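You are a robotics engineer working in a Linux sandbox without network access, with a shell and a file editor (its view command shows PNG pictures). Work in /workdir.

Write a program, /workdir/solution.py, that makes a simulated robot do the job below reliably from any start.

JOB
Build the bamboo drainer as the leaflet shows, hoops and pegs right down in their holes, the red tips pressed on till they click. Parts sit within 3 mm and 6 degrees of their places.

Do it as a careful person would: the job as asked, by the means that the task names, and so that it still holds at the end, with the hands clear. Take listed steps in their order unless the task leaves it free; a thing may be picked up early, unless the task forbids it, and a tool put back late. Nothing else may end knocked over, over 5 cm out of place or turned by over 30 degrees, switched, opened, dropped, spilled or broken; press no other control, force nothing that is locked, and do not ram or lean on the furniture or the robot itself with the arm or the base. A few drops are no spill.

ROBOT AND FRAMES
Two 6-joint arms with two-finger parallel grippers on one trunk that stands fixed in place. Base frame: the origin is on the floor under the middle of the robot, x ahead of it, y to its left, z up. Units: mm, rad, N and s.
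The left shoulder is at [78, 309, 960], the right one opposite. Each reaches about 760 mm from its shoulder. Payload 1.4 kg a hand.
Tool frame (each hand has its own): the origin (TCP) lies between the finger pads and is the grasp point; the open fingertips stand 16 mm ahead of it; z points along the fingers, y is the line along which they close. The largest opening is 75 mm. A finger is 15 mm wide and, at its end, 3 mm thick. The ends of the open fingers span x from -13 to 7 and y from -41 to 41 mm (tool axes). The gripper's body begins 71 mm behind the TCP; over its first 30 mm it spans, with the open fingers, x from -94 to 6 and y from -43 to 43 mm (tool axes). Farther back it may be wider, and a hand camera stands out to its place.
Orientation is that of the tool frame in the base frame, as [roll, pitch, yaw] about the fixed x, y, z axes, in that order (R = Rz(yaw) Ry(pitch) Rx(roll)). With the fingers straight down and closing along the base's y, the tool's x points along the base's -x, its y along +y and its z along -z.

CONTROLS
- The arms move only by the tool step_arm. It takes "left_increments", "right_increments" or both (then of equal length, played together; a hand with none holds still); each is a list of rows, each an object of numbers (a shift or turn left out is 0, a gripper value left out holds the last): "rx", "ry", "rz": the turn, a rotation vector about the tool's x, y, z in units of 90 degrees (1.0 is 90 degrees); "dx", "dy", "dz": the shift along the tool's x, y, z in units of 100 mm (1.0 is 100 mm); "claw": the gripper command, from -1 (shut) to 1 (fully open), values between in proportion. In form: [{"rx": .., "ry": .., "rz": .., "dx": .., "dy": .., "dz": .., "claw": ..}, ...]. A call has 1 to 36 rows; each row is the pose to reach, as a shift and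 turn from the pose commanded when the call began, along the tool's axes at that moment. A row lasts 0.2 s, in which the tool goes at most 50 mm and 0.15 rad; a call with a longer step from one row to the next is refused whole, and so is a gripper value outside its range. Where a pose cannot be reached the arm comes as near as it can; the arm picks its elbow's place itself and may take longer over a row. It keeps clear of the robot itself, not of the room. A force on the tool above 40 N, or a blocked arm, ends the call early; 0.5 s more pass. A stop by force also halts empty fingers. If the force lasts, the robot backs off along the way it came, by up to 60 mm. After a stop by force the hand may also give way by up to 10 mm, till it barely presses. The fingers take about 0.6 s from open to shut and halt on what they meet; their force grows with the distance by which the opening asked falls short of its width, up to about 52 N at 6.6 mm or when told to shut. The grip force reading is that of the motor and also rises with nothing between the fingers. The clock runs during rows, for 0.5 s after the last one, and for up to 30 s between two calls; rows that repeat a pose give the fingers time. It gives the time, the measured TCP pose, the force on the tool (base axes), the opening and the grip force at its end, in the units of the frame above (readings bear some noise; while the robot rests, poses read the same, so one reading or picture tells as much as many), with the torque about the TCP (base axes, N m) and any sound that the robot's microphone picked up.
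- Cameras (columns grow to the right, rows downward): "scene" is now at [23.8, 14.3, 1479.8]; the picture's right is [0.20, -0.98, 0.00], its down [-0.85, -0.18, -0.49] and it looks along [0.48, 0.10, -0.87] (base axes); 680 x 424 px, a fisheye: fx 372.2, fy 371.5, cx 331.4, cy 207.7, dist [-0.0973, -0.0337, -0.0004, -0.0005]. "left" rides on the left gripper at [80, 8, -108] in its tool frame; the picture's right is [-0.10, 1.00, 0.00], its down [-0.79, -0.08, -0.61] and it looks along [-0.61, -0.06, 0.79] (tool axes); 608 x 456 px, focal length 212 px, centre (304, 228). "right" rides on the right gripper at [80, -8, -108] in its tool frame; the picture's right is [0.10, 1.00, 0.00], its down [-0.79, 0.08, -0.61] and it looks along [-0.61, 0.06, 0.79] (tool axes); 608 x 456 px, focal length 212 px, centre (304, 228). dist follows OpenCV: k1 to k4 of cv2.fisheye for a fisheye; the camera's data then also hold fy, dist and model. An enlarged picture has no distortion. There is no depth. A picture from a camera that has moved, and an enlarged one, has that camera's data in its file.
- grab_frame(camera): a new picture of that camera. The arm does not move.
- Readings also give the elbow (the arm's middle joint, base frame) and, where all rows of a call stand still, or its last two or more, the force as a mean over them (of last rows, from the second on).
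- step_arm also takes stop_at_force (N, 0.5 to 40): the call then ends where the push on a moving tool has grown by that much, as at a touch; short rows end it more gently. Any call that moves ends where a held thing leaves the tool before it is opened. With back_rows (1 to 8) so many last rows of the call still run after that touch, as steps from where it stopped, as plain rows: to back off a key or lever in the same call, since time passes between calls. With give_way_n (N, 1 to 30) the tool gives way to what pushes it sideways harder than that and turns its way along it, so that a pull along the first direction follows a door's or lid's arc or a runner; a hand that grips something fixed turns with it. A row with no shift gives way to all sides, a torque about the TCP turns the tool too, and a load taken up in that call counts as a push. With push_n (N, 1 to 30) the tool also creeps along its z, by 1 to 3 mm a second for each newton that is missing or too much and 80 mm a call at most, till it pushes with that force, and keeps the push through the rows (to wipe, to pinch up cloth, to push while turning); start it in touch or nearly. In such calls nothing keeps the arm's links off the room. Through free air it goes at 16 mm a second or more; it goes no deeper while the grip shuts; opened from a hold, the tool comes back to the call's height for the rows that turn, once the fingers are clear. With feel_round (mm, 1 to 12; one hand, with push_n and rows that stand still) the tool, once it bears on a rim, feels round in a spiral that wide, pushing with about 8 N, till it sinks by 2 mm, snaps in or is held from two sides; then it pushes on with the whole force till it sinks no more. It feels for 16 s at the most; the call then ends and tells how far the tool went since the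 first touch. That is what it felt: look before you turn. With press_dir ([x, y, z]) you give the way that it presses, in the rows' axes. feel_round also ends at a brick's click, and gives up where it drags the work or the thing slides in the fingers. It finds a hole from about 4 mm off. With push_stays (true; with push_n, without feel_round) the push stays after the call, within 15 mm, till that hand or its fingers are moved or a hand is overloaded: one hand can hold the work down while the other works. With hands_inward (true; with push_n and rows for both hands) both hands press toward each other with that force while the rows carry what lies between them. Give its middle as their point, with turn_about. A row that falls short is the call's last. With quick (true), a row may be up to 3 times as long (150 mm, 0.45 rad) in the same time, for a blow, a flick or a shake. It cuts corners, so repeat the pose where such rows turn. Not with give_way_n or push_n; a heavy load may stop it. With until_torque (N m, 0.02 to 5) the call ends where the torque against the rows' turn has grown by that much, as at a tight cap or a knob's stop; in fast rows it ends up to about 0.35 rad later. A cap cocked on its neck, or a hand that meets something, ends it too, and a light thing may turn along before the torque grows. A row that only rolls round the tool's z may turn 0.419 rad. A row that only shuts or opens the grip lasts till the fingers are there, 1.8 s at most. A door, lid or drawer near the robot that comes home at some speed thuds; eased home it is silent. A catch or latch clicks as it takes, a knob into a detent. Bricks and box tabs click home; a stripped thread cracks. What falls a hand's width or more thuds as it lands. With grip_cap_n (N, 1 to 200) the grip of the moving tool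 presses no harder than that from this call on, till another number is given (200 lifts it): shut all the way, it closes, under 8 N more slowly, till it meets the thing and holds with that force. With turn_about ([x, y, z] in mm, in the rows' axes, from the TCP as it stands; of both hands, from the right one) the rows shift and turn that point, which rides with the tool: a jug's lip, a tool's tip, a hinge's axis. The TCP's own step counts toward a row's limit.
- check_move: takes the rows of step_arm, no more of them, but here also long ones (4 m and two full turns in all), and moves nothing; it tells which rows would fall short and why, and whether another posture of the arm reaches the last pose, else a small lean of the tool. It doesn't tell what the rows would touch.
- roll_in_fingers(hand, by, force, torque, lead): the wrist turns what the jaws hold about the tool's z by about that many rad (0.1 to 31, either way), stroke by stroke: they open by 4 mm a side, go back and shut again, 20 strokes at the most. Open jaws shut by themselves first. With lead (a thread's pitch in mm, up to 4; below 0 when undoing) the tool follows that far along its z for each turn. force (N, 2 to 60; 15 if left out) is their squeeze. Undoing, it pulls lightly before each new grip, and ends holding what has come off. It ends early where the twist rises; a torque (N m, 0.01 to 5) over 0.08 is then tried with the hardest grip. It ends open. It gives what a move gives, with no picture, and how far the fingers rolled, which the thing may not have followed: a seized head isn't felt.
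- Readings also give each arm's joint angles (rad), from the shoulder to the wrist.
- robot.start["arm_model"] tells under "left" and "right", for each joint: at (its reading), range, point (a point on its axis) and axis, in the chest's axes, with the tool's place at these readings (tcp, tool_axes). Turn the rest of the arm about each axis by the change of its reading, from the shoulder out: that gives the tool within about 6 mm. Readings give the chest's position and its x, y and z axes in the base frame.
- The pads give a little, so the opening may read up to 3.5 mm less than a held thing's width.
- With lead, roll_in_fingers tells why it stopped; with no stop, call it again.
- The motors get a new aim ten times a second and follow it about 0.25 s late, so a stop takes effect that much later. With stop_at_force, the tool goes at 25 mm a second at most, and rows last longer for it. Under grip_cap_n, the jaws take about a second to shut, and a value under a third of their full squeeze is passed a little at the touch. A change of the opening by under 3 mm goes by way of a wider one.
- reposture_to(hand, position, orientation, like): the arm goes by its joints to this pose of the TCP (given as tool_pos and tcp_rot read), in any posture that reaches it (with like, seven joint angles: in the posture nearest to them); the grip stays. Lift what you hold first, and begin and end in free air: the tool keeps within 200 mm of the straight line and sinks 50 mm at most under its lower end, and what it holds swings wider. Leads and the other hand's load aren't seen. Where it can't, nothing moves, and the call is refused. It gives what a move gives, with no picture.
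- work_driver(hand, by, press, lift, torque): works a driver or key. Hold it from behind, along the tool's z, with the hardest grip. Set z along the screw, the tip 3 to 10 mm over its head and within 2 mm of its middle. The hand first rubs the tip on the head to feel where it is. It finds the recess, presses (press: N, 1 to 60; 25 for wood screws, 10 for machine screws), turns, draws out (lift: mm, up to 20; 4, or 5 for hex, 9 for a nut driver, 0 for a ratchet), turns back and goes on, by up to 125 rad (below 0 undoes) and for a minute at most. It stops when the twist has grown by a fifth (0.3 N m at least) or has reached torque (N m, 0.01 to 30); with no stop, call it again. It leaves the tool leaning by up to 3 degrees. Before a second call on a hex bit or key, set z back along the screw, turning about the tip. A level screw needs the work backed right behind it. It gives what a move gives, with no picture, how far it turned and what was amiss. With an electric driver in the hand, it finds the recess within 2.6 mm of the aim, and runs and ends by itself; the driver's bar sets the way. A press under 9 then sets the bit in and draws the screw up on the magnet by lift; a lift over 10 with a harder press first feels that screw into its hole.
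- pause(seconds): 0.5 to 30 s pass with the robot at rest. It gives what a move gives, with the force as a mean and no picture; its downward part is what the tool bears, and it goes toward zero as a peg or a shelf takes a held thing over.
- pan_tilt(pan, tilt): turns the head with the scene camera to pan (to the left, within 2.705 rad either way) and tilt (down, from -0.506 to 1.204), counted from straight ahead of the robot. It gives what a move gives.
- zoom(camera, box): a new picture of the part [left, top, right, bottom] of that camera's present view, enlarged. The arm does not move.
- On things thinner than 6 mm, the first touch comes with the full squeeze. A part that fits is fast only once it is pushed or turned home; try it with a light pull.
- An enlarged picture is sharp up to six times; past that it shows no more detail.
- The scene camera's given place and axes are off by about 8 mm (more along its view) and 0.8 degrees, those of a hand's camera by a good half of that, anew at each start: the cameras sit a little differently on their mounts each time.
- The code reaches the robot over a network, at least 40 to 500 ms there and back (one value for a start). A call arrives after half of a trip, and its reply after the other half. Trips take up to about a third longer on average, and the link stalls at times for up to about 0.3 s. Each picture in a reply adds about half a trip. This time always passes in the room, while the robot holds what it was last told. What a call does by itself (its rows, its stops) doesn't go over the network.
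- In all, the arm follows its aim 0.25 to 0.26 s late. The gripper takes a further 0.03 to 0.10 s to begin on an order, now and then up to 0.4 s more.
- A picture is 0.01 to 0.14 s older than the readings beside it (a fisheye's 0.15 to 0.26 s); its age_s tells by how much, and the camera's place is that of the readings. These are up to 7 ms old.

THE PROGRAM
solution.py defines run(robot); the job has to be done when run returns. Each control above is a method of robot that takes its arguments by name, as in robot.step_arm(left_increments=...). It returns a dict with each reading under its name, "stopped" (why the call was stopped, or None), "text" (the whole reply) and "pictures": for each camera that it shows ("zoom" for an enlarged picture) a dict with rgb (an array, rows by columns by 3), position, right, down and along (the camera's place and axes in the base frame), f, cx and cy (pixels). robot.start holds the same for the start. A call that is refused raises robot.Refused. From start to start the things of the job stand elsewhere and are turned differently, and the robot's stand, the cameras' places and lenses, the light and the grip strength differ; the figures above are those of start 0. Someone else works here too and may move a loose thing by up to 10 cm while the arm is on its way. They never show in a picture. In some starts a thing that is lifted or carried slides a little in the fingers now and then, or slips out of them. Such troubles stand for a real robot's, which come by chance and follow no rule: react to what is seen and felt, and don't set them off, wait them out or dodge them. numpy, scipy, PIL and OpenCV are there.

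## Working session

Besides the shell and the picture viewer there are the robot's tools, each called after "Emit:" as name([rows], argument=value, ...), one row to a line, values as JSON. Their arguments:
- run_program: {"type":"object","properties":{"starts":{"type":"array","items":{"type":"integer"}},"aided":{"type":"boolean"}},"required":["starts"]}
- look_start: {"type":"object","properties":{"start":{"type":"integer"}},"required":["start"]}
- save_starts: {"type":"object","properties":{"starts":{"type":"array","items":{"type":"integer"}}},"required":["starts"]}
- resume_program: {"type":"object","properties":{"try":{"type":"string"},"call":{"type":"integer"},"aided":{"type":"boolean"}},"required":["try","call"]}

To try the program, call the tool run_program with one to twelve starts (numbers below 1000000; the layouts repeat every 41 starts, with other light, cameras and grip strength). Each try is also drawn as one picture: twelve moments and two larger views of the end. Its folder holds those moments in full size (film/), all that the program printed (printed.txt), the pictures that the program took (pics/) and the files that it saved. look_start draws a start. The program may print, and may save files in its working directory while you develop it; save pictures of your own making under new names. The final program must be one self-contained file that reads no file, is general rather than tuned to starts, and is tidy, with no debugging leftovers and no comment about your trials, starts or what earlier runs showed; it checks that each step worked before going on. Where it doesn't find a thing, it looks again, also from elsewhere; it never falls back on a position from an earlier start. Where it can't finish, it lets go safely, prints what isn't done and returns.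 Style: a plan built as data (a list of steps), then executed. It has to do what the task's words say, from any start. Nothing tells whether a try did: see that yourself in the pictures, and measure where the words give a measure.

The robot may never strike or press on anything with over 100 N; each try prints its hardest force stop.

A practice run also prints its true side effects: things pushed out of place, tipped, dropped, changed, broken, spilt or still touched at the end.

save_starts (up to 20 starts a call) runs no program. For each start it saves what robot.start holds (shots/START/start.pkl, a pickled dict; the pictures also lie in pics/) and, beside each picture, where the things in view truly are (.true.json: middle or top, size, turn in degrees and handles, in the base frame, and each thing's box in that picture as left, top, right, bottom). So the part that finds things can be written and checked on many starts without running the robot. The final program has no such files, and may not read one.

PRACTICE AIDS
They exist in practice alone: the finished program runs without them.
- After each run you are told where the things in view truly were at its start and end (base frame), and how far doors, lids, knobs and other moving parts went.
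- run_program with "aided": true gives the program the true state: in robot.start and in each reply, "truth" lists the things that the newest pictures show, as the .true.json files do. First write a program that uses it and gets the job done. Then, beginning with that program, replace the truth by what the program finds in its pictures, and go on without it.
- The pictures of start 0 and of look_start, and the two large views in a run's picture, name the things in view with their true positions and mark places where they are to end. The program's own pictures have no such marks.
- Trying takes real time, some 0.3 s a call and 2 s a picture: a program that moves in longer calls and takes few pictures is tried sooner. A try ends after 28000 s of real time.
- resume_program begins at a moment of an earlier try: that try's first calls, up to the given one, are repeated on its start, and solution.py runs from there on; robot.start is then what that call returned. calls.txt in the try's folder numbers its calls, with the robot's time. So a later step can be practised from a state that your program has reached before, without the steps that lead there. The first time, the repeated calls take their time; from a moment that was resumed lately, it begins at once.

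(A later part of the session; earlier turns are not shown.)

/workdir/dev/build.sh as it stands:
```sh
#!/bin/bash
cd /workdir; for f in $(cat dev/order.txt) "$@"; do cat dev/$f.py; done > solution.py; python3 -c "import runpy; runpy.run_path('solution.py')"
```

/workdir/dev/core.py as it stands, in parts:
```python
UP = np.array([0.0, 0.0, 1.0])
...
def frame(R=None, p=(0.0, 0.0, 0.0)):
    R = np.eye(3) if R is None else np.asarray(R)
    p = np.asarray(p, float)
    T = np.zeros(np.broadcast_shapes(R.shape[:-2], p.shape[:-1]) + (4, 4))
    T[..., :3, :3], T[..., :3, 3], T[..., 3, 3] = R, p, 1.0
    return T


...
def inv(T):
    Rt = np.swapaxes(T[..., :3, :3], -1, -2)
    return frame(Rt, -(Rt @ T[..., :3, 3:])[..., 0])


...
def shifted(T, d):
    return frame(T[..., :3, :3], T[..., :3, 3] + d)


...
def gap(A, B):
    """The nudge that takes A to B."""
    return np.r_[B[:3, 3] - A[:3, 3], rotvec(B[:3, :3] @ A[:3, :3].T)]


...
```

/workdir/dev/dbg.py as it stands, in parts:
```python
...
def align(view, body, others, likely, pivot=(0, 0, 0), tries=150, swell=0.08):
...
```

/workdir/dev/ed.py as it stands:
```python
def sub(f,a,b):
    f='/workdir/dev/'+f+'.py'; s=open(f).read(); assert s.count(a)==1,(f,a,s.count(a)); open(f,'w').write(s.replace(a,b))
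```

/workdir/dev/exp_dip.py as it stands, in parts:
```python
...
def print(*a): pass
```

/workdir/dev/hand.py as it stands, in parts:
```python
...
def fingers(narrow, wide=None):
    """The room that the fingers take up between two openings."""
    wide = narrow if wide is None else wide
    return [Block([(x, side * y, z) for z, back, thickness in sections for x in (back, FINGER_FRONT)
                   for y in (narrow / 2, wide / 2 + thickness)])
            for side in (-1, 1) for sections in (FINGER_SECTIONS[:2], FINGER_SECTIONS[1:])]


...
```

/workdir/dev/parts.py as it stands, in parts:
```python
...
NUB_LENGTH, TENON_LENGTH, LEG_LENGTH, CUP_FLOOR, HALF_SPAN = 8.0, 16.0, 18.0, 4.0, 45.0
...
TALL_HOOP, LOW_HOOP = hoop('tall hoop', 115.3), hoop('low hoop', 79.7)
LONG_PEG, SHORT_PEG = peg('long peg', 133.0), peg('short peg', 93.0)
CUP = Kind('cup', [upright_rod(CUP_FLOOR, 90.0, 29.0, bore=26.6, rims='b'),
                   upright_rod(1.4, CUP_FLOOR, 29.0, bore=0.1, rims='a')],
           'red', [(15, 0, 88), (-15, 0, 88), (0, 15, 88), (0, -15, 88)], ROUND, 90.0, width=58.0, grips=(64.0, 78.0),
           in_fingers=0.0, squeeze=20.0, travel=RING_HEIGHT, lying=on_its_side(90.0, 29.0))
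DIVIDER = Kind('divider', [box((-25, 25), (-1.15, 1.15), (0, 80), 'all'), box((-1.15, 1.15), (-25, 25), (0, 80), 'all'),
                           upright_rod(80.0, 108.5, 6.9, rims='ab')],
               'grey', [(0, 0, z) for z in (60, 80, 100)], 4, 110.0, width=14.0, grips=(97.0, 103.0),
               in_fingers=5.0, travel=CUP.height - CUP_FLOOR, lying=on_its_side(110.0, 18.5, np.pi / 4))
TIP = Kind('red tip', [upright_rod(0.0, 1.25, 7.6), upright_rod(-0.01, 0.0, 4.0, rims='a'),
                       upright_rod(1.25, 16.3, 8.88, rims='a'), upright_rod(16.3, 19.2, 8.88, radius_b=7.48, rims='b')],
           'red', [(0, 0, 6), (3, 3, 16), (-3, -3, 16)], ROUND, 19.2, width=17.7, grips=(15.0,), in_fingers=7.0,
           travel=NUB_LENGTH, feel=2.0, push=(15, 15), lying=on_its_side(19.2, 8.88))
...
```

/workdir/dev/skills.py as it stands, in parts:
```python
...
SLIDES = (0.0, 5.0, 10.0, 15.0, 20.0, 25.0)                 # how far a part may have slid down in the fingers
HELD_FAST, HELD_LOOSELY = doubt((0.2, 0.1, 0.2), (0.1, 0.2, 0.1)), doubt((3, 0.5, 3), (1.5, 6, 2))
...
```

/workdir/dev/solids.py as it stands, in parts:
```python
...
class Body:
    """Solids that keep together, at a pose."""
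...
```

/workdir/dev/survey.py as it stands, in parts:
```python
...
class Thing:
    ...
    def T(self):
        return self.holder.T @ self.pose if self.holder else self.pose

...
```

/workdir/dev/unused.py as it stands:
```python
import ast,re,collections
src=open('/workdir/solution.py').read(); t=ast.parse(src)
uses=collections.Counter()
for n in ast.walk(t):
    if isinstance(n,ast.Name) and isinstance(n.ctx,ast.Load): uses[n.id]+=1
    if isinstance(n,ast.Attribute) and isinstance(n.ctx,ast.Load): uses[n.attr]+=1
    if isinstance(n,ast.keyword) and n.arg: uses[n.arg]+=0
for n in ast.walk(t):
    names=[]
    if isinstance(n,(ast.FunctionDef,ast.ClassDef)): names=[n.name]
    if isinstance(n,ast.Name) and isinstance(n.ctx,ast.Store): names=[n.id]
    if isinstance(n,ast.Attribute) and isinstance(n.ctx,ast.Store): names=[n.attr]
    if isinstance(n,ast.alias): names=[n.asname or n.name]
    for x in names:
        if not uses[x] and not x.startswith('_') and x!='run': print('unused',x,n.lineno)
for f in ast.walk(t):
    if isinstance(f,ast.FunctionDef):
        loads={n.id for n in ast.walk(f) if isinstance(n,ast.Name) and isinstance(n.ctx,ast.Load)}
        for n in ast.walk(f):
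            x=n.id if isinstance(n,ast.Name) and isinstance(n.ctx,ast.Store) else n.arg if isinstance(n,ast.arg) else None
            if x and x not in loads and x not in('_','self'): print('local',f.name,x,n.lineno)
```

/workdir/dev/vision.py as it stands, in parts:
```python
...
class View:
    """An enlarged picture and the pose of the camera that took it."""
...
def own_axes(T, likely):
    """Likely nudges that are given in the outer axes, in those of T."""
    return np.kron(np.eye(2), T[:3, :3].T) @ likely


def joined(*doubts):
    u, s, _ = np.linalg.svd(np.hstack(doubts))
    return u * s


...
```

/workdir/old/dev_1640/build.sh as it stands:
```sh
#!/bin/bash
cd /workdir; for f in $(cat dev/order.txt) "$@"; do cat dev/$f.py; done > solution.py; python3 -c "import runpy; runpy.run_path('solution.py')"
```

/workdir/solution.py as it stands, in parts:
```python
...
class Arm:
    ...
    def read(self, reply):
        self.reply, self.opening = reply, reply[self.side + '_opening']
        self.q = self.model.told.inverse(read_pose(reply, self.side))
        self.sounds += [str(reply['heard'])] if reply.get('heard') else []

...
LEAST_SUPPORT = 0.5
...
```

View /tmp/o.png

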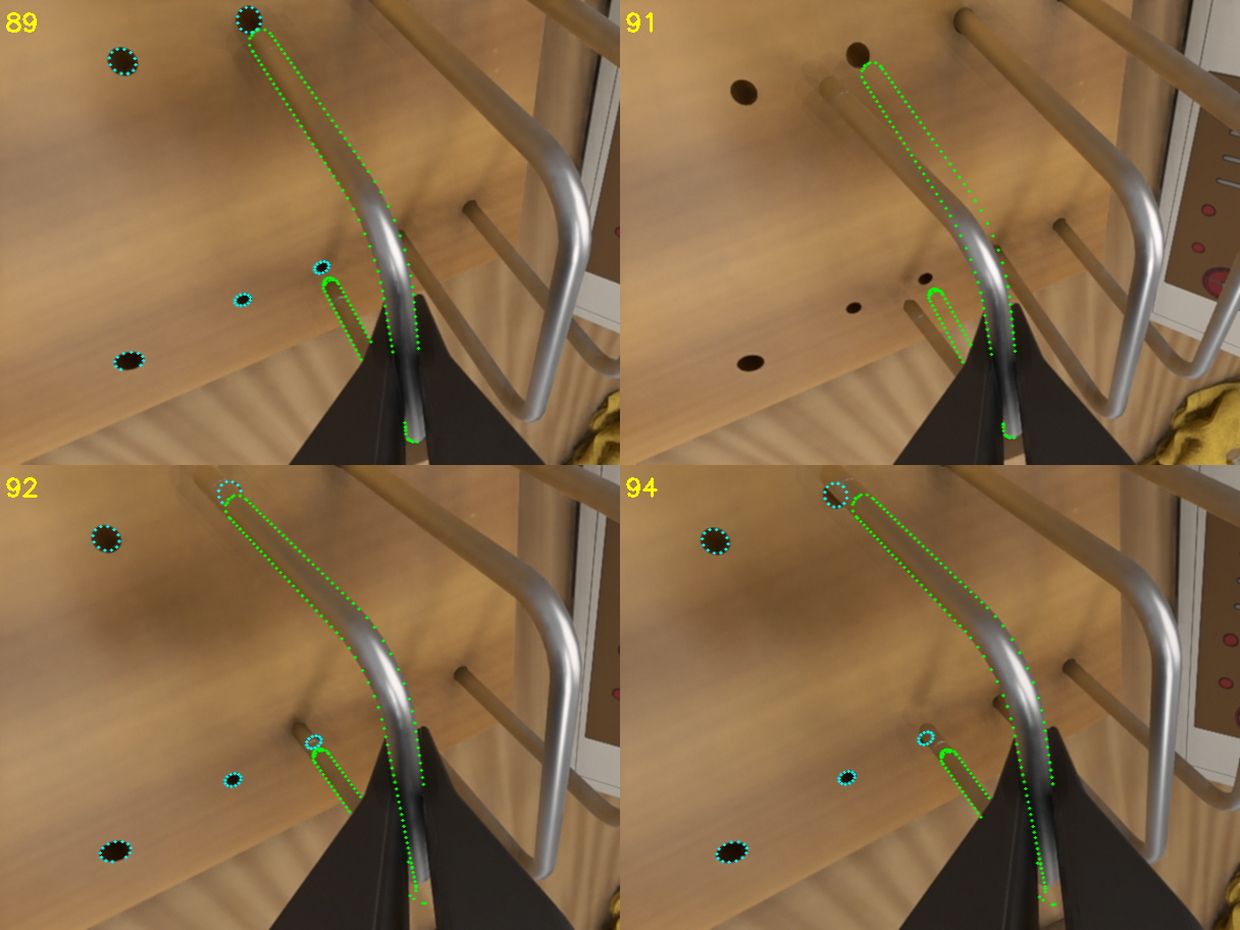

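```bash
cd /workdir; cat dev/slide3.py; cat dev/logs.py; cat dev/rec.py; cat dev/lib.py; cat dev/ed.py; grep -n "def in_the_way" -A12 dev/arm.py
```

```text
# false-positive test of slide hypotheses on logged held-part pictures
import sys,glob,time; sys.path.insert(0,'dev')
from lib import *; from logs import Log
KINDS={k.name:k for k in (TALL_HOOP,LOW_HOOP,LONG_PEG,SHORT_PEG,CUP,DIVIDER,TIP)}
for d in sys.argv[1:]:
    L=Log('runs/'+d); out=[]; t0=time.time(); cnt=0
    firsts=[int(re_.split('pic')[1].split()[0]) for re_,nx in zip(*(lambda l:(l,l[1:]))(open('runs/'+d+'/trace.txt').read().split('\n'))) if ' FIT ' in nx and 'fit pic' in re_]
    for n in firsts:
        fit=[x for x in L.notes if x[1]=='fit' and x[2]==n][0]; ctx=[x for x in L.notes if x[1]=='ctx' and x[2]==n][0]
        _,_,_,name,tool,opening,likely,pivot=ctx; T0,VT=fit[6],fit[7]; kind=KINDS[name]
        view=View(L.pic(n),VT); hand=Body(fingers(opening-np.clip(opening-8,-.8,4),opening+1),tool)
        axes=np.kron(np.eye(2),(inv(tool)@T0)[:3,:3].T)
        F=[align(view,Body(kind.solids,shifted(T0,-dd*UP)),[hand],joined(likely,axes@doubt((4,.5,4),(1.5,6,2))),pivot,swell=.3) for dd in (0,8,16,24)]; cnt+=4
        s=np.array([f.support for f in F]); i=s.argmax()
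        if s[i]>fit[4]+0.03: out.append('%s@%d %.2f/%d->%.2f/%d(d%d,%.0f)'%(name,n,fit[4],len(fit[3]),s[i],F[i].count,8*i,np.linalg.norm(carry(F[i].T,pivot)-carry(fit[5],pivot))))
    print(d,len(firsts),'%.2fs'%((time.time()-t0)/max(cnt,1)),'; '.join(out),flush=True)
import pickle, glob, json, os, numpy as np, cv2
class Log:
    def __init__(s, d):
        s.d=d; L=pickle.load(open(d+'/log.pkl','rb')); s.log=L['log']; s.notes=L['notes']
        s.files=[f for f in sorted(glob.glob(d+'/pics/*.png'),key=lambda f:int(os.path.basename(f).split('_')[0])) if not os.path.basename(f).startswith('000')]
        s.meta={p['n']:(i,c,p) for i,(n,kw,r) in enumerate(s.log) for c,p in r.get('pictures',{}).items() if 'n' in p}
    def pic(s,n):
        p=dict(s.meta[n][2]); p['rgb']=np.ascontiguousarray(cv2.imread(s.files[n])[:,:,::-1]); return p


# ---------------------------------------------------------------- dev recorder
import pickle as _pk, time as _tm
class Rec:
    def __init__(self, robot):
        self._r = robot; self.start = robot.start; self.Refused = robot.Refused; self.log = []; self.npic = 0; self.notes = []
        self.log.append(('start', {}, self._strip(robot.start, False)))
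    def _strip(self, r, count=True):
        o = {k: v for k, v in r.items() if k != 'pictures'}
        o['pictures'] = {}
        for c, p in r.get('pictures', {}).items():
            o['pictures'][c] = {k: v for k, v in p.items() if k != 'rgb'}
            if count:
                o['pictures'][c]['n'] = p['n'] = self.npic; self.npic += 1
        return o
    def __getattr__(self, name):
        f = getattr(self._r, name)
        def call(**kw):
            try:
                r = f(**kw)
            except self.Refused as e:
                self.log.append((name, kw, {'refused': str(e)})); raise
            self.log.append((name, kw, self._strip(r)))
            return r
        return call
    def note(self, *a):
        self.notes.append((len(self.log) - 1,) + a)
    def save(self):
        _pk.dump({'log': self.log, 'notes': self.notes}, open('log.pkl', 'wb'))
import os
_d=os.path.dirname(os.path.abspath(__file__))
for _f in open(_d+'/order.txt').read().split():
    exec(compile(open(f'{_d}/{_f}.py').read(),f'{_d}/{_f}.py','exec'),globals())
np.set_printoptions(suppress=True,precision=2,linewidth=170)
def sub(f,a,b):
    f='/workdir/dev/'+f+'.py'; s=open(f).read(); assert s.count(a)==1,(f,a,s.count(a)); open(f,'w').write(s.replace(a,b))
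226:    def in_the_way(self):
227-        """The fingers, as they hide or shade things before the hand's camera."""
228-        return [Body(fingers(self.opening - np.clip(self.opening - 8.0, -0.8, 4.0), self.opening + 1.0), self.tool)]
```

```bash
cd /workdir; cat dev/arm.py
```

```text
# ---------------------------------------------------------------- one arm

# Per joint: about how far (rad) it lags its aim through friction, and how stiff it is (N mm / rad).
FRICTION = np.radians([0.13, 0.7, 0.3, 0.27, 0.27, 0.22])
STIFFNESS = np.array([80e3, 80e3, 80e3, 10e3, 10e3, 10e3])
SLACK = 2.5 * FRICTION    # no joint that is held back is driven harder than by so much more lag
EASY_REACH, FAR_FRICTION = 380.0, np.radians([0, 0.0014, 0, 0, 0, 0])    # beyond that reach, so much more per mm
HAND_WEIGHT = np.array([-35.0, 0.0, -110.0])    # where it acts, in the tool frame
MOST_SAG = np.radians(2.5)
# The usual errors of the told kinematics: joint zeros, joint gains, the root's pose and the camera's.
ERROR_SIZES = np.r_[[0.035] * 6, [0.01] * 6, 8.0, 8.0, 8.0, 0.006, 0.006, 0.02, [3.0] * 3, [0.01] * 3]
FIX_NOISE = np.array([0.8, 0.8, 0.8, 0.003, 0.003, 0.003])
HAND_PICTURE = (608, 456)


def read_pose(reply, side):
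    return frame(Rotation.from_euler('xyz', reply[side + '_tcp_rot']).as_matrix(), reply[side + '_tool_pos'])


class Model:
    """Where an arm's camera and fingers truly are at the joint angles that it reads."""

    def __init__(self, start, side):
        self.told = Chain(start['arm_model'][side], np.array(start['chest position']))
        self.root = self.told.root
        self.told_mount = inv(read_pose(start, side)) @ told_pose(start['pictures'][side])
        self.mount = self.told_mount
        self.shell = PALM + [camera_housing(self.mount)]
        self.fixes = []
        self.assume(np.zeros(len(ERROR_SIZES)))

    def assume(self, errors):
        self.errors = errors
        self.zeros, self.gains, root, mount = np.split(errors * ERROR_SIZES, 4)
        self.footing = nudged(frame(None, self.root), root) @ frame(None, -self.root)
        self.wrist_mount = nudged(self.mount, mount)

    def camera(self, q):
        return self.footing @ self.told.forward(q * (1 + self.gains) + self.zeros) @ self.wrist_mount

    def forward(self, q):
        return self.camera(q) @ inv(self.mount)

    def inverse(self, T):
        true = self.told.inverse(inv(self.footing) @ T @ self.mount @ inv(self.wrist_mount))
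        return (true - self.zeros) / (1 + self.gains)

    def margin(self, q):
        return np.minimum(self.told.margin(q), self.told.margin(q * (1 + self.gains) + self.zeros) + 0.03)

    def jacobian(self, q, point):
        """How the tool's point moves and turns with each joint."""
        T = self.forward(q + np.vstack([np.zeros(6), 1e-4 * np.eye(6)])) @ frame(None, point)
        return np.array([gap(T[0], moved) for moved in T[1:]]).T / 1e-4

    def learn(self, q, camera):
        """Takes in that the camera was seen to be at this pose at these angles."""
        self.fixes.append((q, camera))
        angles = np.array([fix[0] for fix in self.fixes])

        def misfit(errors):
            self.assume(errors)
            misses = [gap(T, fix[1]) / FIX_NOISE for T, fix in zip(self.camera(angles), self.fixes)]
            return np.r_[np.ravel(misses), errors]

        self.assume(least_squares(misfit, self.errors, loss='soft_l1', f_scale=2.0).x)


class Arm:
    """Moves one arm by its joints' aims, making up for their friction and softness."""

    def __init__(self, robot, side):
        self.robot, self.side, self.model = robot, side, Model(robot.start, side)
        self.sounds = []
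        self.read(robot.start)
        self.aim, self.heading, self.sags = self.q, np.zeros(6), [np.zeros(6)]
        self.rest = np.array([0.8 if side == 'left' else -0.8, -0.25, -0.15, -0.2, 0.0, 0.0])

    def read(self, reply):
        self.reply, self.opening = reply, reply[self.side + '_opening']
        self.q = self.model.told.inverse(read_pose(reply, self.side))
        self.sounds += [str(reply['heard'])] if reply.get('heard') else []

    @property
    def tool(self):
        return self.model.forward(self.q)

    def drag(self, q):
        """How far the joints lag their aims through friction, at these angles and moving as they last did."""
        reach = np.linalg.norm((carry(self.model.told.forward(q), HAND_WEIGHT) - self.model.root)[:2])
        return self.heading * (FRICTION + FAR_FRICTION * max(reach - EASY_REACH, 0.0))

    @property
    def strain(self):
        """How far the joints lag their aims, apart from friction.  In free air that is their sag."""
        return self.aim - self.q - self.drag(self.q)

    @property
    def sag(self):
        return np.median(self.sags[-3:], 0)

    def drive(self, aims, opening=None, **options):
        """Sends the motors to these aims, one a row."""
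        told = self.model.told
        aims = np.clip(aims, told.low + 0.003, told.high - 0.003)
        for first in range(0, len(aims), 36):
            some, rows = aims[first:first + 36], []
            for D in inv(told.forward(self.aim)) @ told.forward(some):
                step = np.r_[D[:3, 3] / 100, rotvec(D[:3, :3]) / (np.pi / 2)]
                rows.append(dict(zip(('dx', 'dy', 'dz', 'rx', 'ry', 'rz'), step.tolist())))
                if opening is not None:
                    rows[-1]['claw'] = float(2 * opening / FULL_OPENING - 1)
            try:
                self.read(self.robot.step_arm(**{self.side + '_increments': rows}, **options))
            except self.robot.Refused as refusal:
                raise Trouble(f'a move of the {self.side} arm was refused: {refusal}') from refusal
            self.aim = some[-1]
            if self.reply['stopped']:
                self.aim, self.heading = self.q, np.zeros(6)
                raise Trouble(self.reply['stopped'].split(';')[0])

    def paced(self, way, pace):
        """Joint angles along the way, easing in and out, at most pace (mm) apart at the tool."""
        way = np.vstack([a + np.outer(np.arange(6) / 6, b - a) for a, b in zip(way, way[1:])] + [way[-1]])
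        T = self.model.told.forward(way)
        steps = np.array([gap(a, b) for a, b in zip(T, T[1:])])
        done = np.r_[0, np.cumsum(np.maximum(np.linalg.norm(steps[:, :3], axis=1),
                                             np.linalg.norm(steps[:, 3:], axis=1) * 350) + 1e-9)]
        t = np.linspace(0, 1, 2 + int(1.5 * done[-1] / pace))[1:]
        return np.array([np.interp(t * t * (3 - 2 * t) * done[-1], done, angles) for angles in way.T]).T

    def follow(self, way, pace=30.0, opening=None, boost=0.0):
        """Goes through these joint angles."""
        strain = np.clip(self.strain, np.minimum(self.sag, 0) - SLACK, np.maximum(self.sag, 0) + SLACK)
        last, aims = self.q, []
        for q in self.paced(np.vstack([self.q, way]), pace):
            self.heading = np.clip(self.heading + (q - last) / 3e-4, -1, 1)
            aims.append(q + strain + self.drag(q) * (1 + boost))
            last = q
        self.drive(self.paced(np.array([self.aim, aims[0]]), 40.0)[:-1].tolist() + aims + aims[-1:], opening)

    def reach(self, poses):
        q = self.model.inverse(poses)
        if self.model.margin(q).min() < 0:
            raise Trouble(f'the {self.side} arm does not reach that far')
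        return q

    def note_sag(self):
        """In free air, more strain than the arm's weight can cause means that the robot has changed its aim."""
        if np.abs(self.strain).max() > MOST_SAG:
            self.aim, self.sags = self.aim - self.strain, []
        self.sags.append(self.strain)

    def go(self, poses, pace=20.0):
        """Takes the tool through these poses, to one in free air."""
        if len(poses):
            self.follow(self.reach(poses), pace)
            self.note_sag()

    def settle(self, goal, point, tolerance, tries=5):
        """Creeps till the tool's point is where goal has it, by the wrist and elbow where they can do it."""
        asked, before = np.zeros(6), self.q
        for _ in range(tries):
            miss = gap(self.tool @ frame(None, point), goal @ frame(None, point)) / tolerance
            if np.abs(miss).max() < 1:
                return True
            J = self.model.jacobian(self.q, point) / tolerance[:, None]
            for joints in ([3, 4, 5], [2, 3, 4, 5], [1, 2, 3, 4, 5], [0, 2, 3, 4, 5], [0, 1, 2, 3, 4, 5]):
                part, change = J[:, joints], np.zeros(6)
                change[joints] = np.linalg.solve(part.T @ part + 400 * np.eye(len(joints)), part.T @ miss)
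                if np.abs(miss - J @ change).max() < 0.7:
                    break
            change[np.abs(J * change).max(0) < 0.15] = 0
            stuck = (asked * change > 0) & ((self.q - before) * asked < 0.35 * asked ** 2)
            asked, before = change, self.q
            self.follow(self.q + 0.8 * change, 8.0, boost=0.25 * stuck)
        return False

    def spiral(self, goal, point, radius, dip):
        """Goes down to the goal while the tool's point circles out to that radius and back, feeling for a way in.
        Then it aims lower by dip, the way in which the joints yield, so that the point does not skid."""
        t, J = np.linspace(0, 1, 73)[1:, None], self.model.jacobian(self.q, point)
        turn, yielding = 12 * np.pi * t, J[2] / STIFFNESS
        circles = radius * np.minimum(t / 0.85, (1 - t) / 0.15) * np.c_[np.cos(turn), np.sin(turn), 0 * t]
        end = self.reach(goal) - dip * yielding / (J[2] @ yielding)
        way = self.q + np.minimum(7 * t, 0.7 + 0.3 * t) * (end - self.q)
        way[:, 2:5] += circles @ np.linalg.pinv(J[:3, 2:5], 0.1).T
        self.follow(way, 3.0)

    def bear(self, q, lag, point, force):
        """Aims at these angles and so far beyond that the tool's point presses down with that force."""
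        aim = q + lag - force * self.model.jacobian(q, point)[2] / STIFFNESS
        self.drive(self.paced(np.array([self.aim, aim]), 12.0))

    def travel(self, goal, ceiling, load=(), opening=None):
        """Goes to these joint angles, keeping the hand and its load above the ceiling on the way."""
        way = self.q + np.outer(np.linspace(0, 1, 13)[1:], goal - self.q)
        solids = self.model.shell + fingers(FULL_OPENING) + list(load)
        for _ in range(25):
            way[:-1, 1] -= 0.02 * (lowest(solids, self.model.forward(way[:-1])) < ceiling)
        self.follow(way, 36.0, opening)
        self.note_sag()

    def rise(self, ceiling, load=()):
        """Goes straight up till the hand and its load are above the ceiling."""
        rise = ceiling - lowest(self.model.shell + fingers(self.opening) + list(load), self.tool)
        if rise > 0:
            way = column(self.model, self.tool, self.tool[:3, 3], rise + 5.0)
            self.go(way[:max(1, np.argmin(np.r_[self.model.margin(self.model.inverse(way)) >= 0, False]))], 12.0)

    def park(self, ceiling, load=()):
        self.rise(ceiling, load)
        self.travel(self.rest, ceiling, load)

    def set_opening(self, opening, **options):
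        self.drive([self.aim] * 4, opening, **options)

    def view(self, points, margin):
        """An enlarged picture of the points from the hand's camera."""
        seen = around(carry(inv(self.model.camera(self.q)), points), margin)
        pixels = seen[:, :2] / np.maximum(seen[:, 2:], 20.0) / HAND_VIEW * HAND_PICTURE / 2 + np.divide(HAND_PICTURE, 2)
        return View(enlarged(self.robot, self.side, pixels, HAND_PICTURE, HAND_PICTURE), self.model.camera(self.q))

    def in_the_way(self):
        """The fingers, as they hide or shade things before the hand's camera."""
        return [Body(fingers(self.opening - np.clip(self.opening - 8.0, -0.8, 4.0), self.opening + 1.0), self.tool)]
```

```bash
cd /workdir; cat > dev/swing1.py <<'EOF'
import sys; sys.path.insert(0,'dev')
from lib import *; from logs import Log
KINDS={k.name:k for k in (TALL_HOOP,LOW_HOOP,LONG_PEG,SHORT_PEG,CUP,DIVIDER,TIP)}
L=Log('runs/036_start69')
for n in (88,89,90,91,92,94,96):
    fit=[x for x in L.notes if x[1]=='fit' and x[2]==n][0]; ctx=[x for x in L.notes if x[1]=='ctx' and x[2]==n][0]
    _,_,_,name,tool,opening,likely,pivot=ctx; T0,VT=fit[6],fit[7]; kind=KINDS[name]
    view=View(L.pic(n),VT); hand=Body(fingers(opening-np.clip(opening-8,-.8,4),opening+1),tool)
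    H=inv(tool)@T0
    swing=np.r_[0,0,0,0,np.radians(8),0][:,None]
    out=[]
    for nm,lk in (('fast',likely),('swing',joined(likely,swing)),('loose',joined(likely,own_axes(H,HELD_LOOSELY))),('both',joined(likely,swing,own_axes(H,HELD_LOOSELY)))):
        f=align(view,Body(kind.solids,T0),[hand],lk,pivot,swell=.3)
        g=own_axes(T0,gap(T0@frame(None,pivot),f.T@frame(None,pivot))[:,None])[:,0]
        out.append('%s %.2f %s%s'%(nm,f.support,np.round(g[:3],1),np.round(np.degrees(g[3:]),1)))
    print(n,' | '.join(out[1:]), 'fast',out[0][:10])
EOF
python3 dev/swing1.py
```

```text
88 swing 0.82 [ 0.1 -0.1  0.2][-0.1  0.   0. ] | loose 0.83 [ 0.1 -0.3  0.4][-0.1  0.   0. ] | both 0.83 [ 0.1 -0.3  0.4][-0.1  0.1  0. ] fast fast 0.82 
89 swing 0.84 [ 0.1 -0.   0.1][-0.1  0.5  0. ] | loose 0.84 [ 0.1 -0.1  0.4][-0.2  0.6  0.1] | both 0.84 [ 0.1 -0.1  0.4][-0.2  0.6  0.1] fast fast 0.81 
90 swing 0.86 [0.2 0.2 0.3][-0.5 -9.   0.4] | loose 0.67 [-0.   3.3  1.4][ 6.1 -5.5 -0.9] | both 0.87 [0.3 0.1 0.5][-0.7 -8.9  0.4] fast fast 0.31 
91 swing 0.84 [0.2 0.1 0.3][-0.5 -9.   0.3] | loose 0.65 [0.1 3.2 1.5][ 5.6 -5.7 -0.8] | both 0.85 [0.3 0.  0.6][-0.6 -8.9  0.4] fast fast 0.34 
92 swing 0.64 [-0.1 -0.  -0.1][-0.  -0.2  0.1] | loose 0.72 [ 0.2 -2.   0.5][-1.9 -1.1  0.8] | both 0.77 [-0.9  0.5 -3. ][-4.  -2.1  0.7] fast fast 0.65 
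94 swing 0.68 [-0.1  0.1 -0.3][-0.  -0.2 -0. ] | loose 0.75 [-0.2 -0.8 -0.5][-1.8 -1.1  0.5] | both 0.74 [ 0.3 -2.2  0.8][-1.8 -1.1  0.8] fast fast 0.68 
96 swing 0.66 [-0.1 -0.  -0.1][-0.1 -0.3  0. ] | loose 0.74 [ 0.1 -1.  -0. ][-1.8 -1.1  0.5] | both 0.74 [ 0.1 -0.9 -0.1][-1.8 -1.1  0.5] fast fast 0.66 
```

```bash
cd /workdir/dev; cp -r /workdir/dev /workdir/old/dev_2100; PYTHONPATH=. python3 - <<'EOF'
from ed import sub
sub('parts', """    squeeze: float = 200.0   # N
""", """    squeeze: float = 200.0   # N
    swing: float = 0.0       # by how many degrees a knock may swing it round its y axis in the fingers
""")
sub('parts', "in_fingers=-5.0, travel=LEG_LENGTH, feel=6.0, push=(6, 15),", "in_fingers=-5.0, swing=8.0, travel=LEG_LENGTH, feel=6.0, push=(6, 15),")
sub('skills', """        downward = joined(HELD_FAST, np.r_[2.5 * tool[2, :3], 0, 0, 0][:, None])
        rivals = [(self.held.fit(close, others, drift, shifted(tool, -slide * UP)), handicap + 0.003 * slide)
                  for drift, handicap in ((downward, 0.06), (HELD_LOOSELY, 0.15)) for slide in SLIDES]
""", """        slip = np.c_[np.r_[2.5 * tool[2, :3], 0, 0, 0], np.r_[0, 0, 0, np.radians(self.kind.swing) * self.held.T[:3, 1]]]
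        rivals = [(self.held.fit(close, others, joined(drift, slip), shifted(tool, -slide * UP)), odds + 0.003 * slide)
                  for drift, odds in ((HELD_FAST, 0.06), (HELD_LOOSELY, 0.15)) for slide in SLIDES]
""")
EOF
grep -n "slip = " -B3 -A12 skills.py | awk '{print length($0)": "$0}' | cut -c1-150
```

```text
63: 104-        fit = self.held.fit(close, others, HELD_FAST, tool)
30: 105-        if fit.count < 12:
22: 106-            return
125: 107:        slip = np.c_[np.r_[2.5 * tool[2, :3], 0, 0, 0], np.r_[0, 0, 0, np.radians(self.kind.swing) * self.held.T[:3, 1]]]
123: 108-        rivals = [(self.held.fit(close, others, joined(drift, slip), shifted(tool, -slide * UP)), odds + 0.003 * slide)
103: 109-                  for drift, odds in ((HELD_FAST, 0.06), (HELD_LOOSELY, 0.15)) for slide in SLIDES]
85: 110-        rival, handicap = max(rivals, key=lambda pair: pair[0].support - pair[1])
85: 111-        if rival.support - handicap > fit.support or fit.support < LEAST_SUPPORT:
24: 112-            if view:
46: 113-                return self.look_at_held()
27: 114-            fit = rival
43: 115-        if fit.support < LEAST_SUPPORT:
96: 116-            raise Trouble(f'the hand does not see the {self.kind.name} between its fingers')
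39: 117-        self.held.accept(fit, tool)
4: 118-
44: 119-    def seen_in_place(self, view, seat):
```

```bash
cd /workdir/dev; PYTHONPATH=. python3 - <<'EOF'
from ed import sub
sub('skills', """        slip = np.c_[np.r_[2.5 * tool[2, :3], 0, 0, 0], np.r_[0, 0, 0, np.radians(self.kind.swing) * self.held.T[:3, 1]]]
        rivals = [(self.held.fit(close, others, joined(drift, slip), shifted(tool, -slide * UP)), odds + 0.003 * slide)
                  for drift, odds in ((HELD_FAST, 0.06), (HELD_LOOSELY, 0.15)) for slide in SLIDES]
""", """        sink, swing = 2.5 * tool[2, :3], np.radians(self.kind.swing) * self.held.T[:3, 1]
        slip = np.column_stack([np.r_[sink, 0, 0, 0], np.r_[0, 0, 0, swing]])
        rivals = [(self.held.fit(close, others, joined(drift, slip), shifted(tool, -slide * UP)), odds + 0.003 * slide)
                  for drift, odds in ((HELD_FAST, 0.06), (HELD_LOOSELY, 0.15)) for slide in SLIDES]
""")
sub('skills', """        rival, handicap = max(rivals, key=lambda pair: pair[0].support - pair[1])
        if rival.support - handicap > fit.support or fit.support < LEAST_SUPPORT:
""", """        rival, odds = max(rivals, key=lambda pair: pair[0].support - pair[1])
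        if rival.support - odds > fit.support or fit.support < LEAST_SUPPORT:
""")
EOF
cd ..; bash dev/build.sh; awk 'length>120' solution.py; python3 dev/unused.py; wc -l solution.py; bash dev/build.sh rec dbg; python3 -c "import ast;ast.parse(open('solution.py').read())"
```

```text
local edges eye 266
2010 solution.py
```

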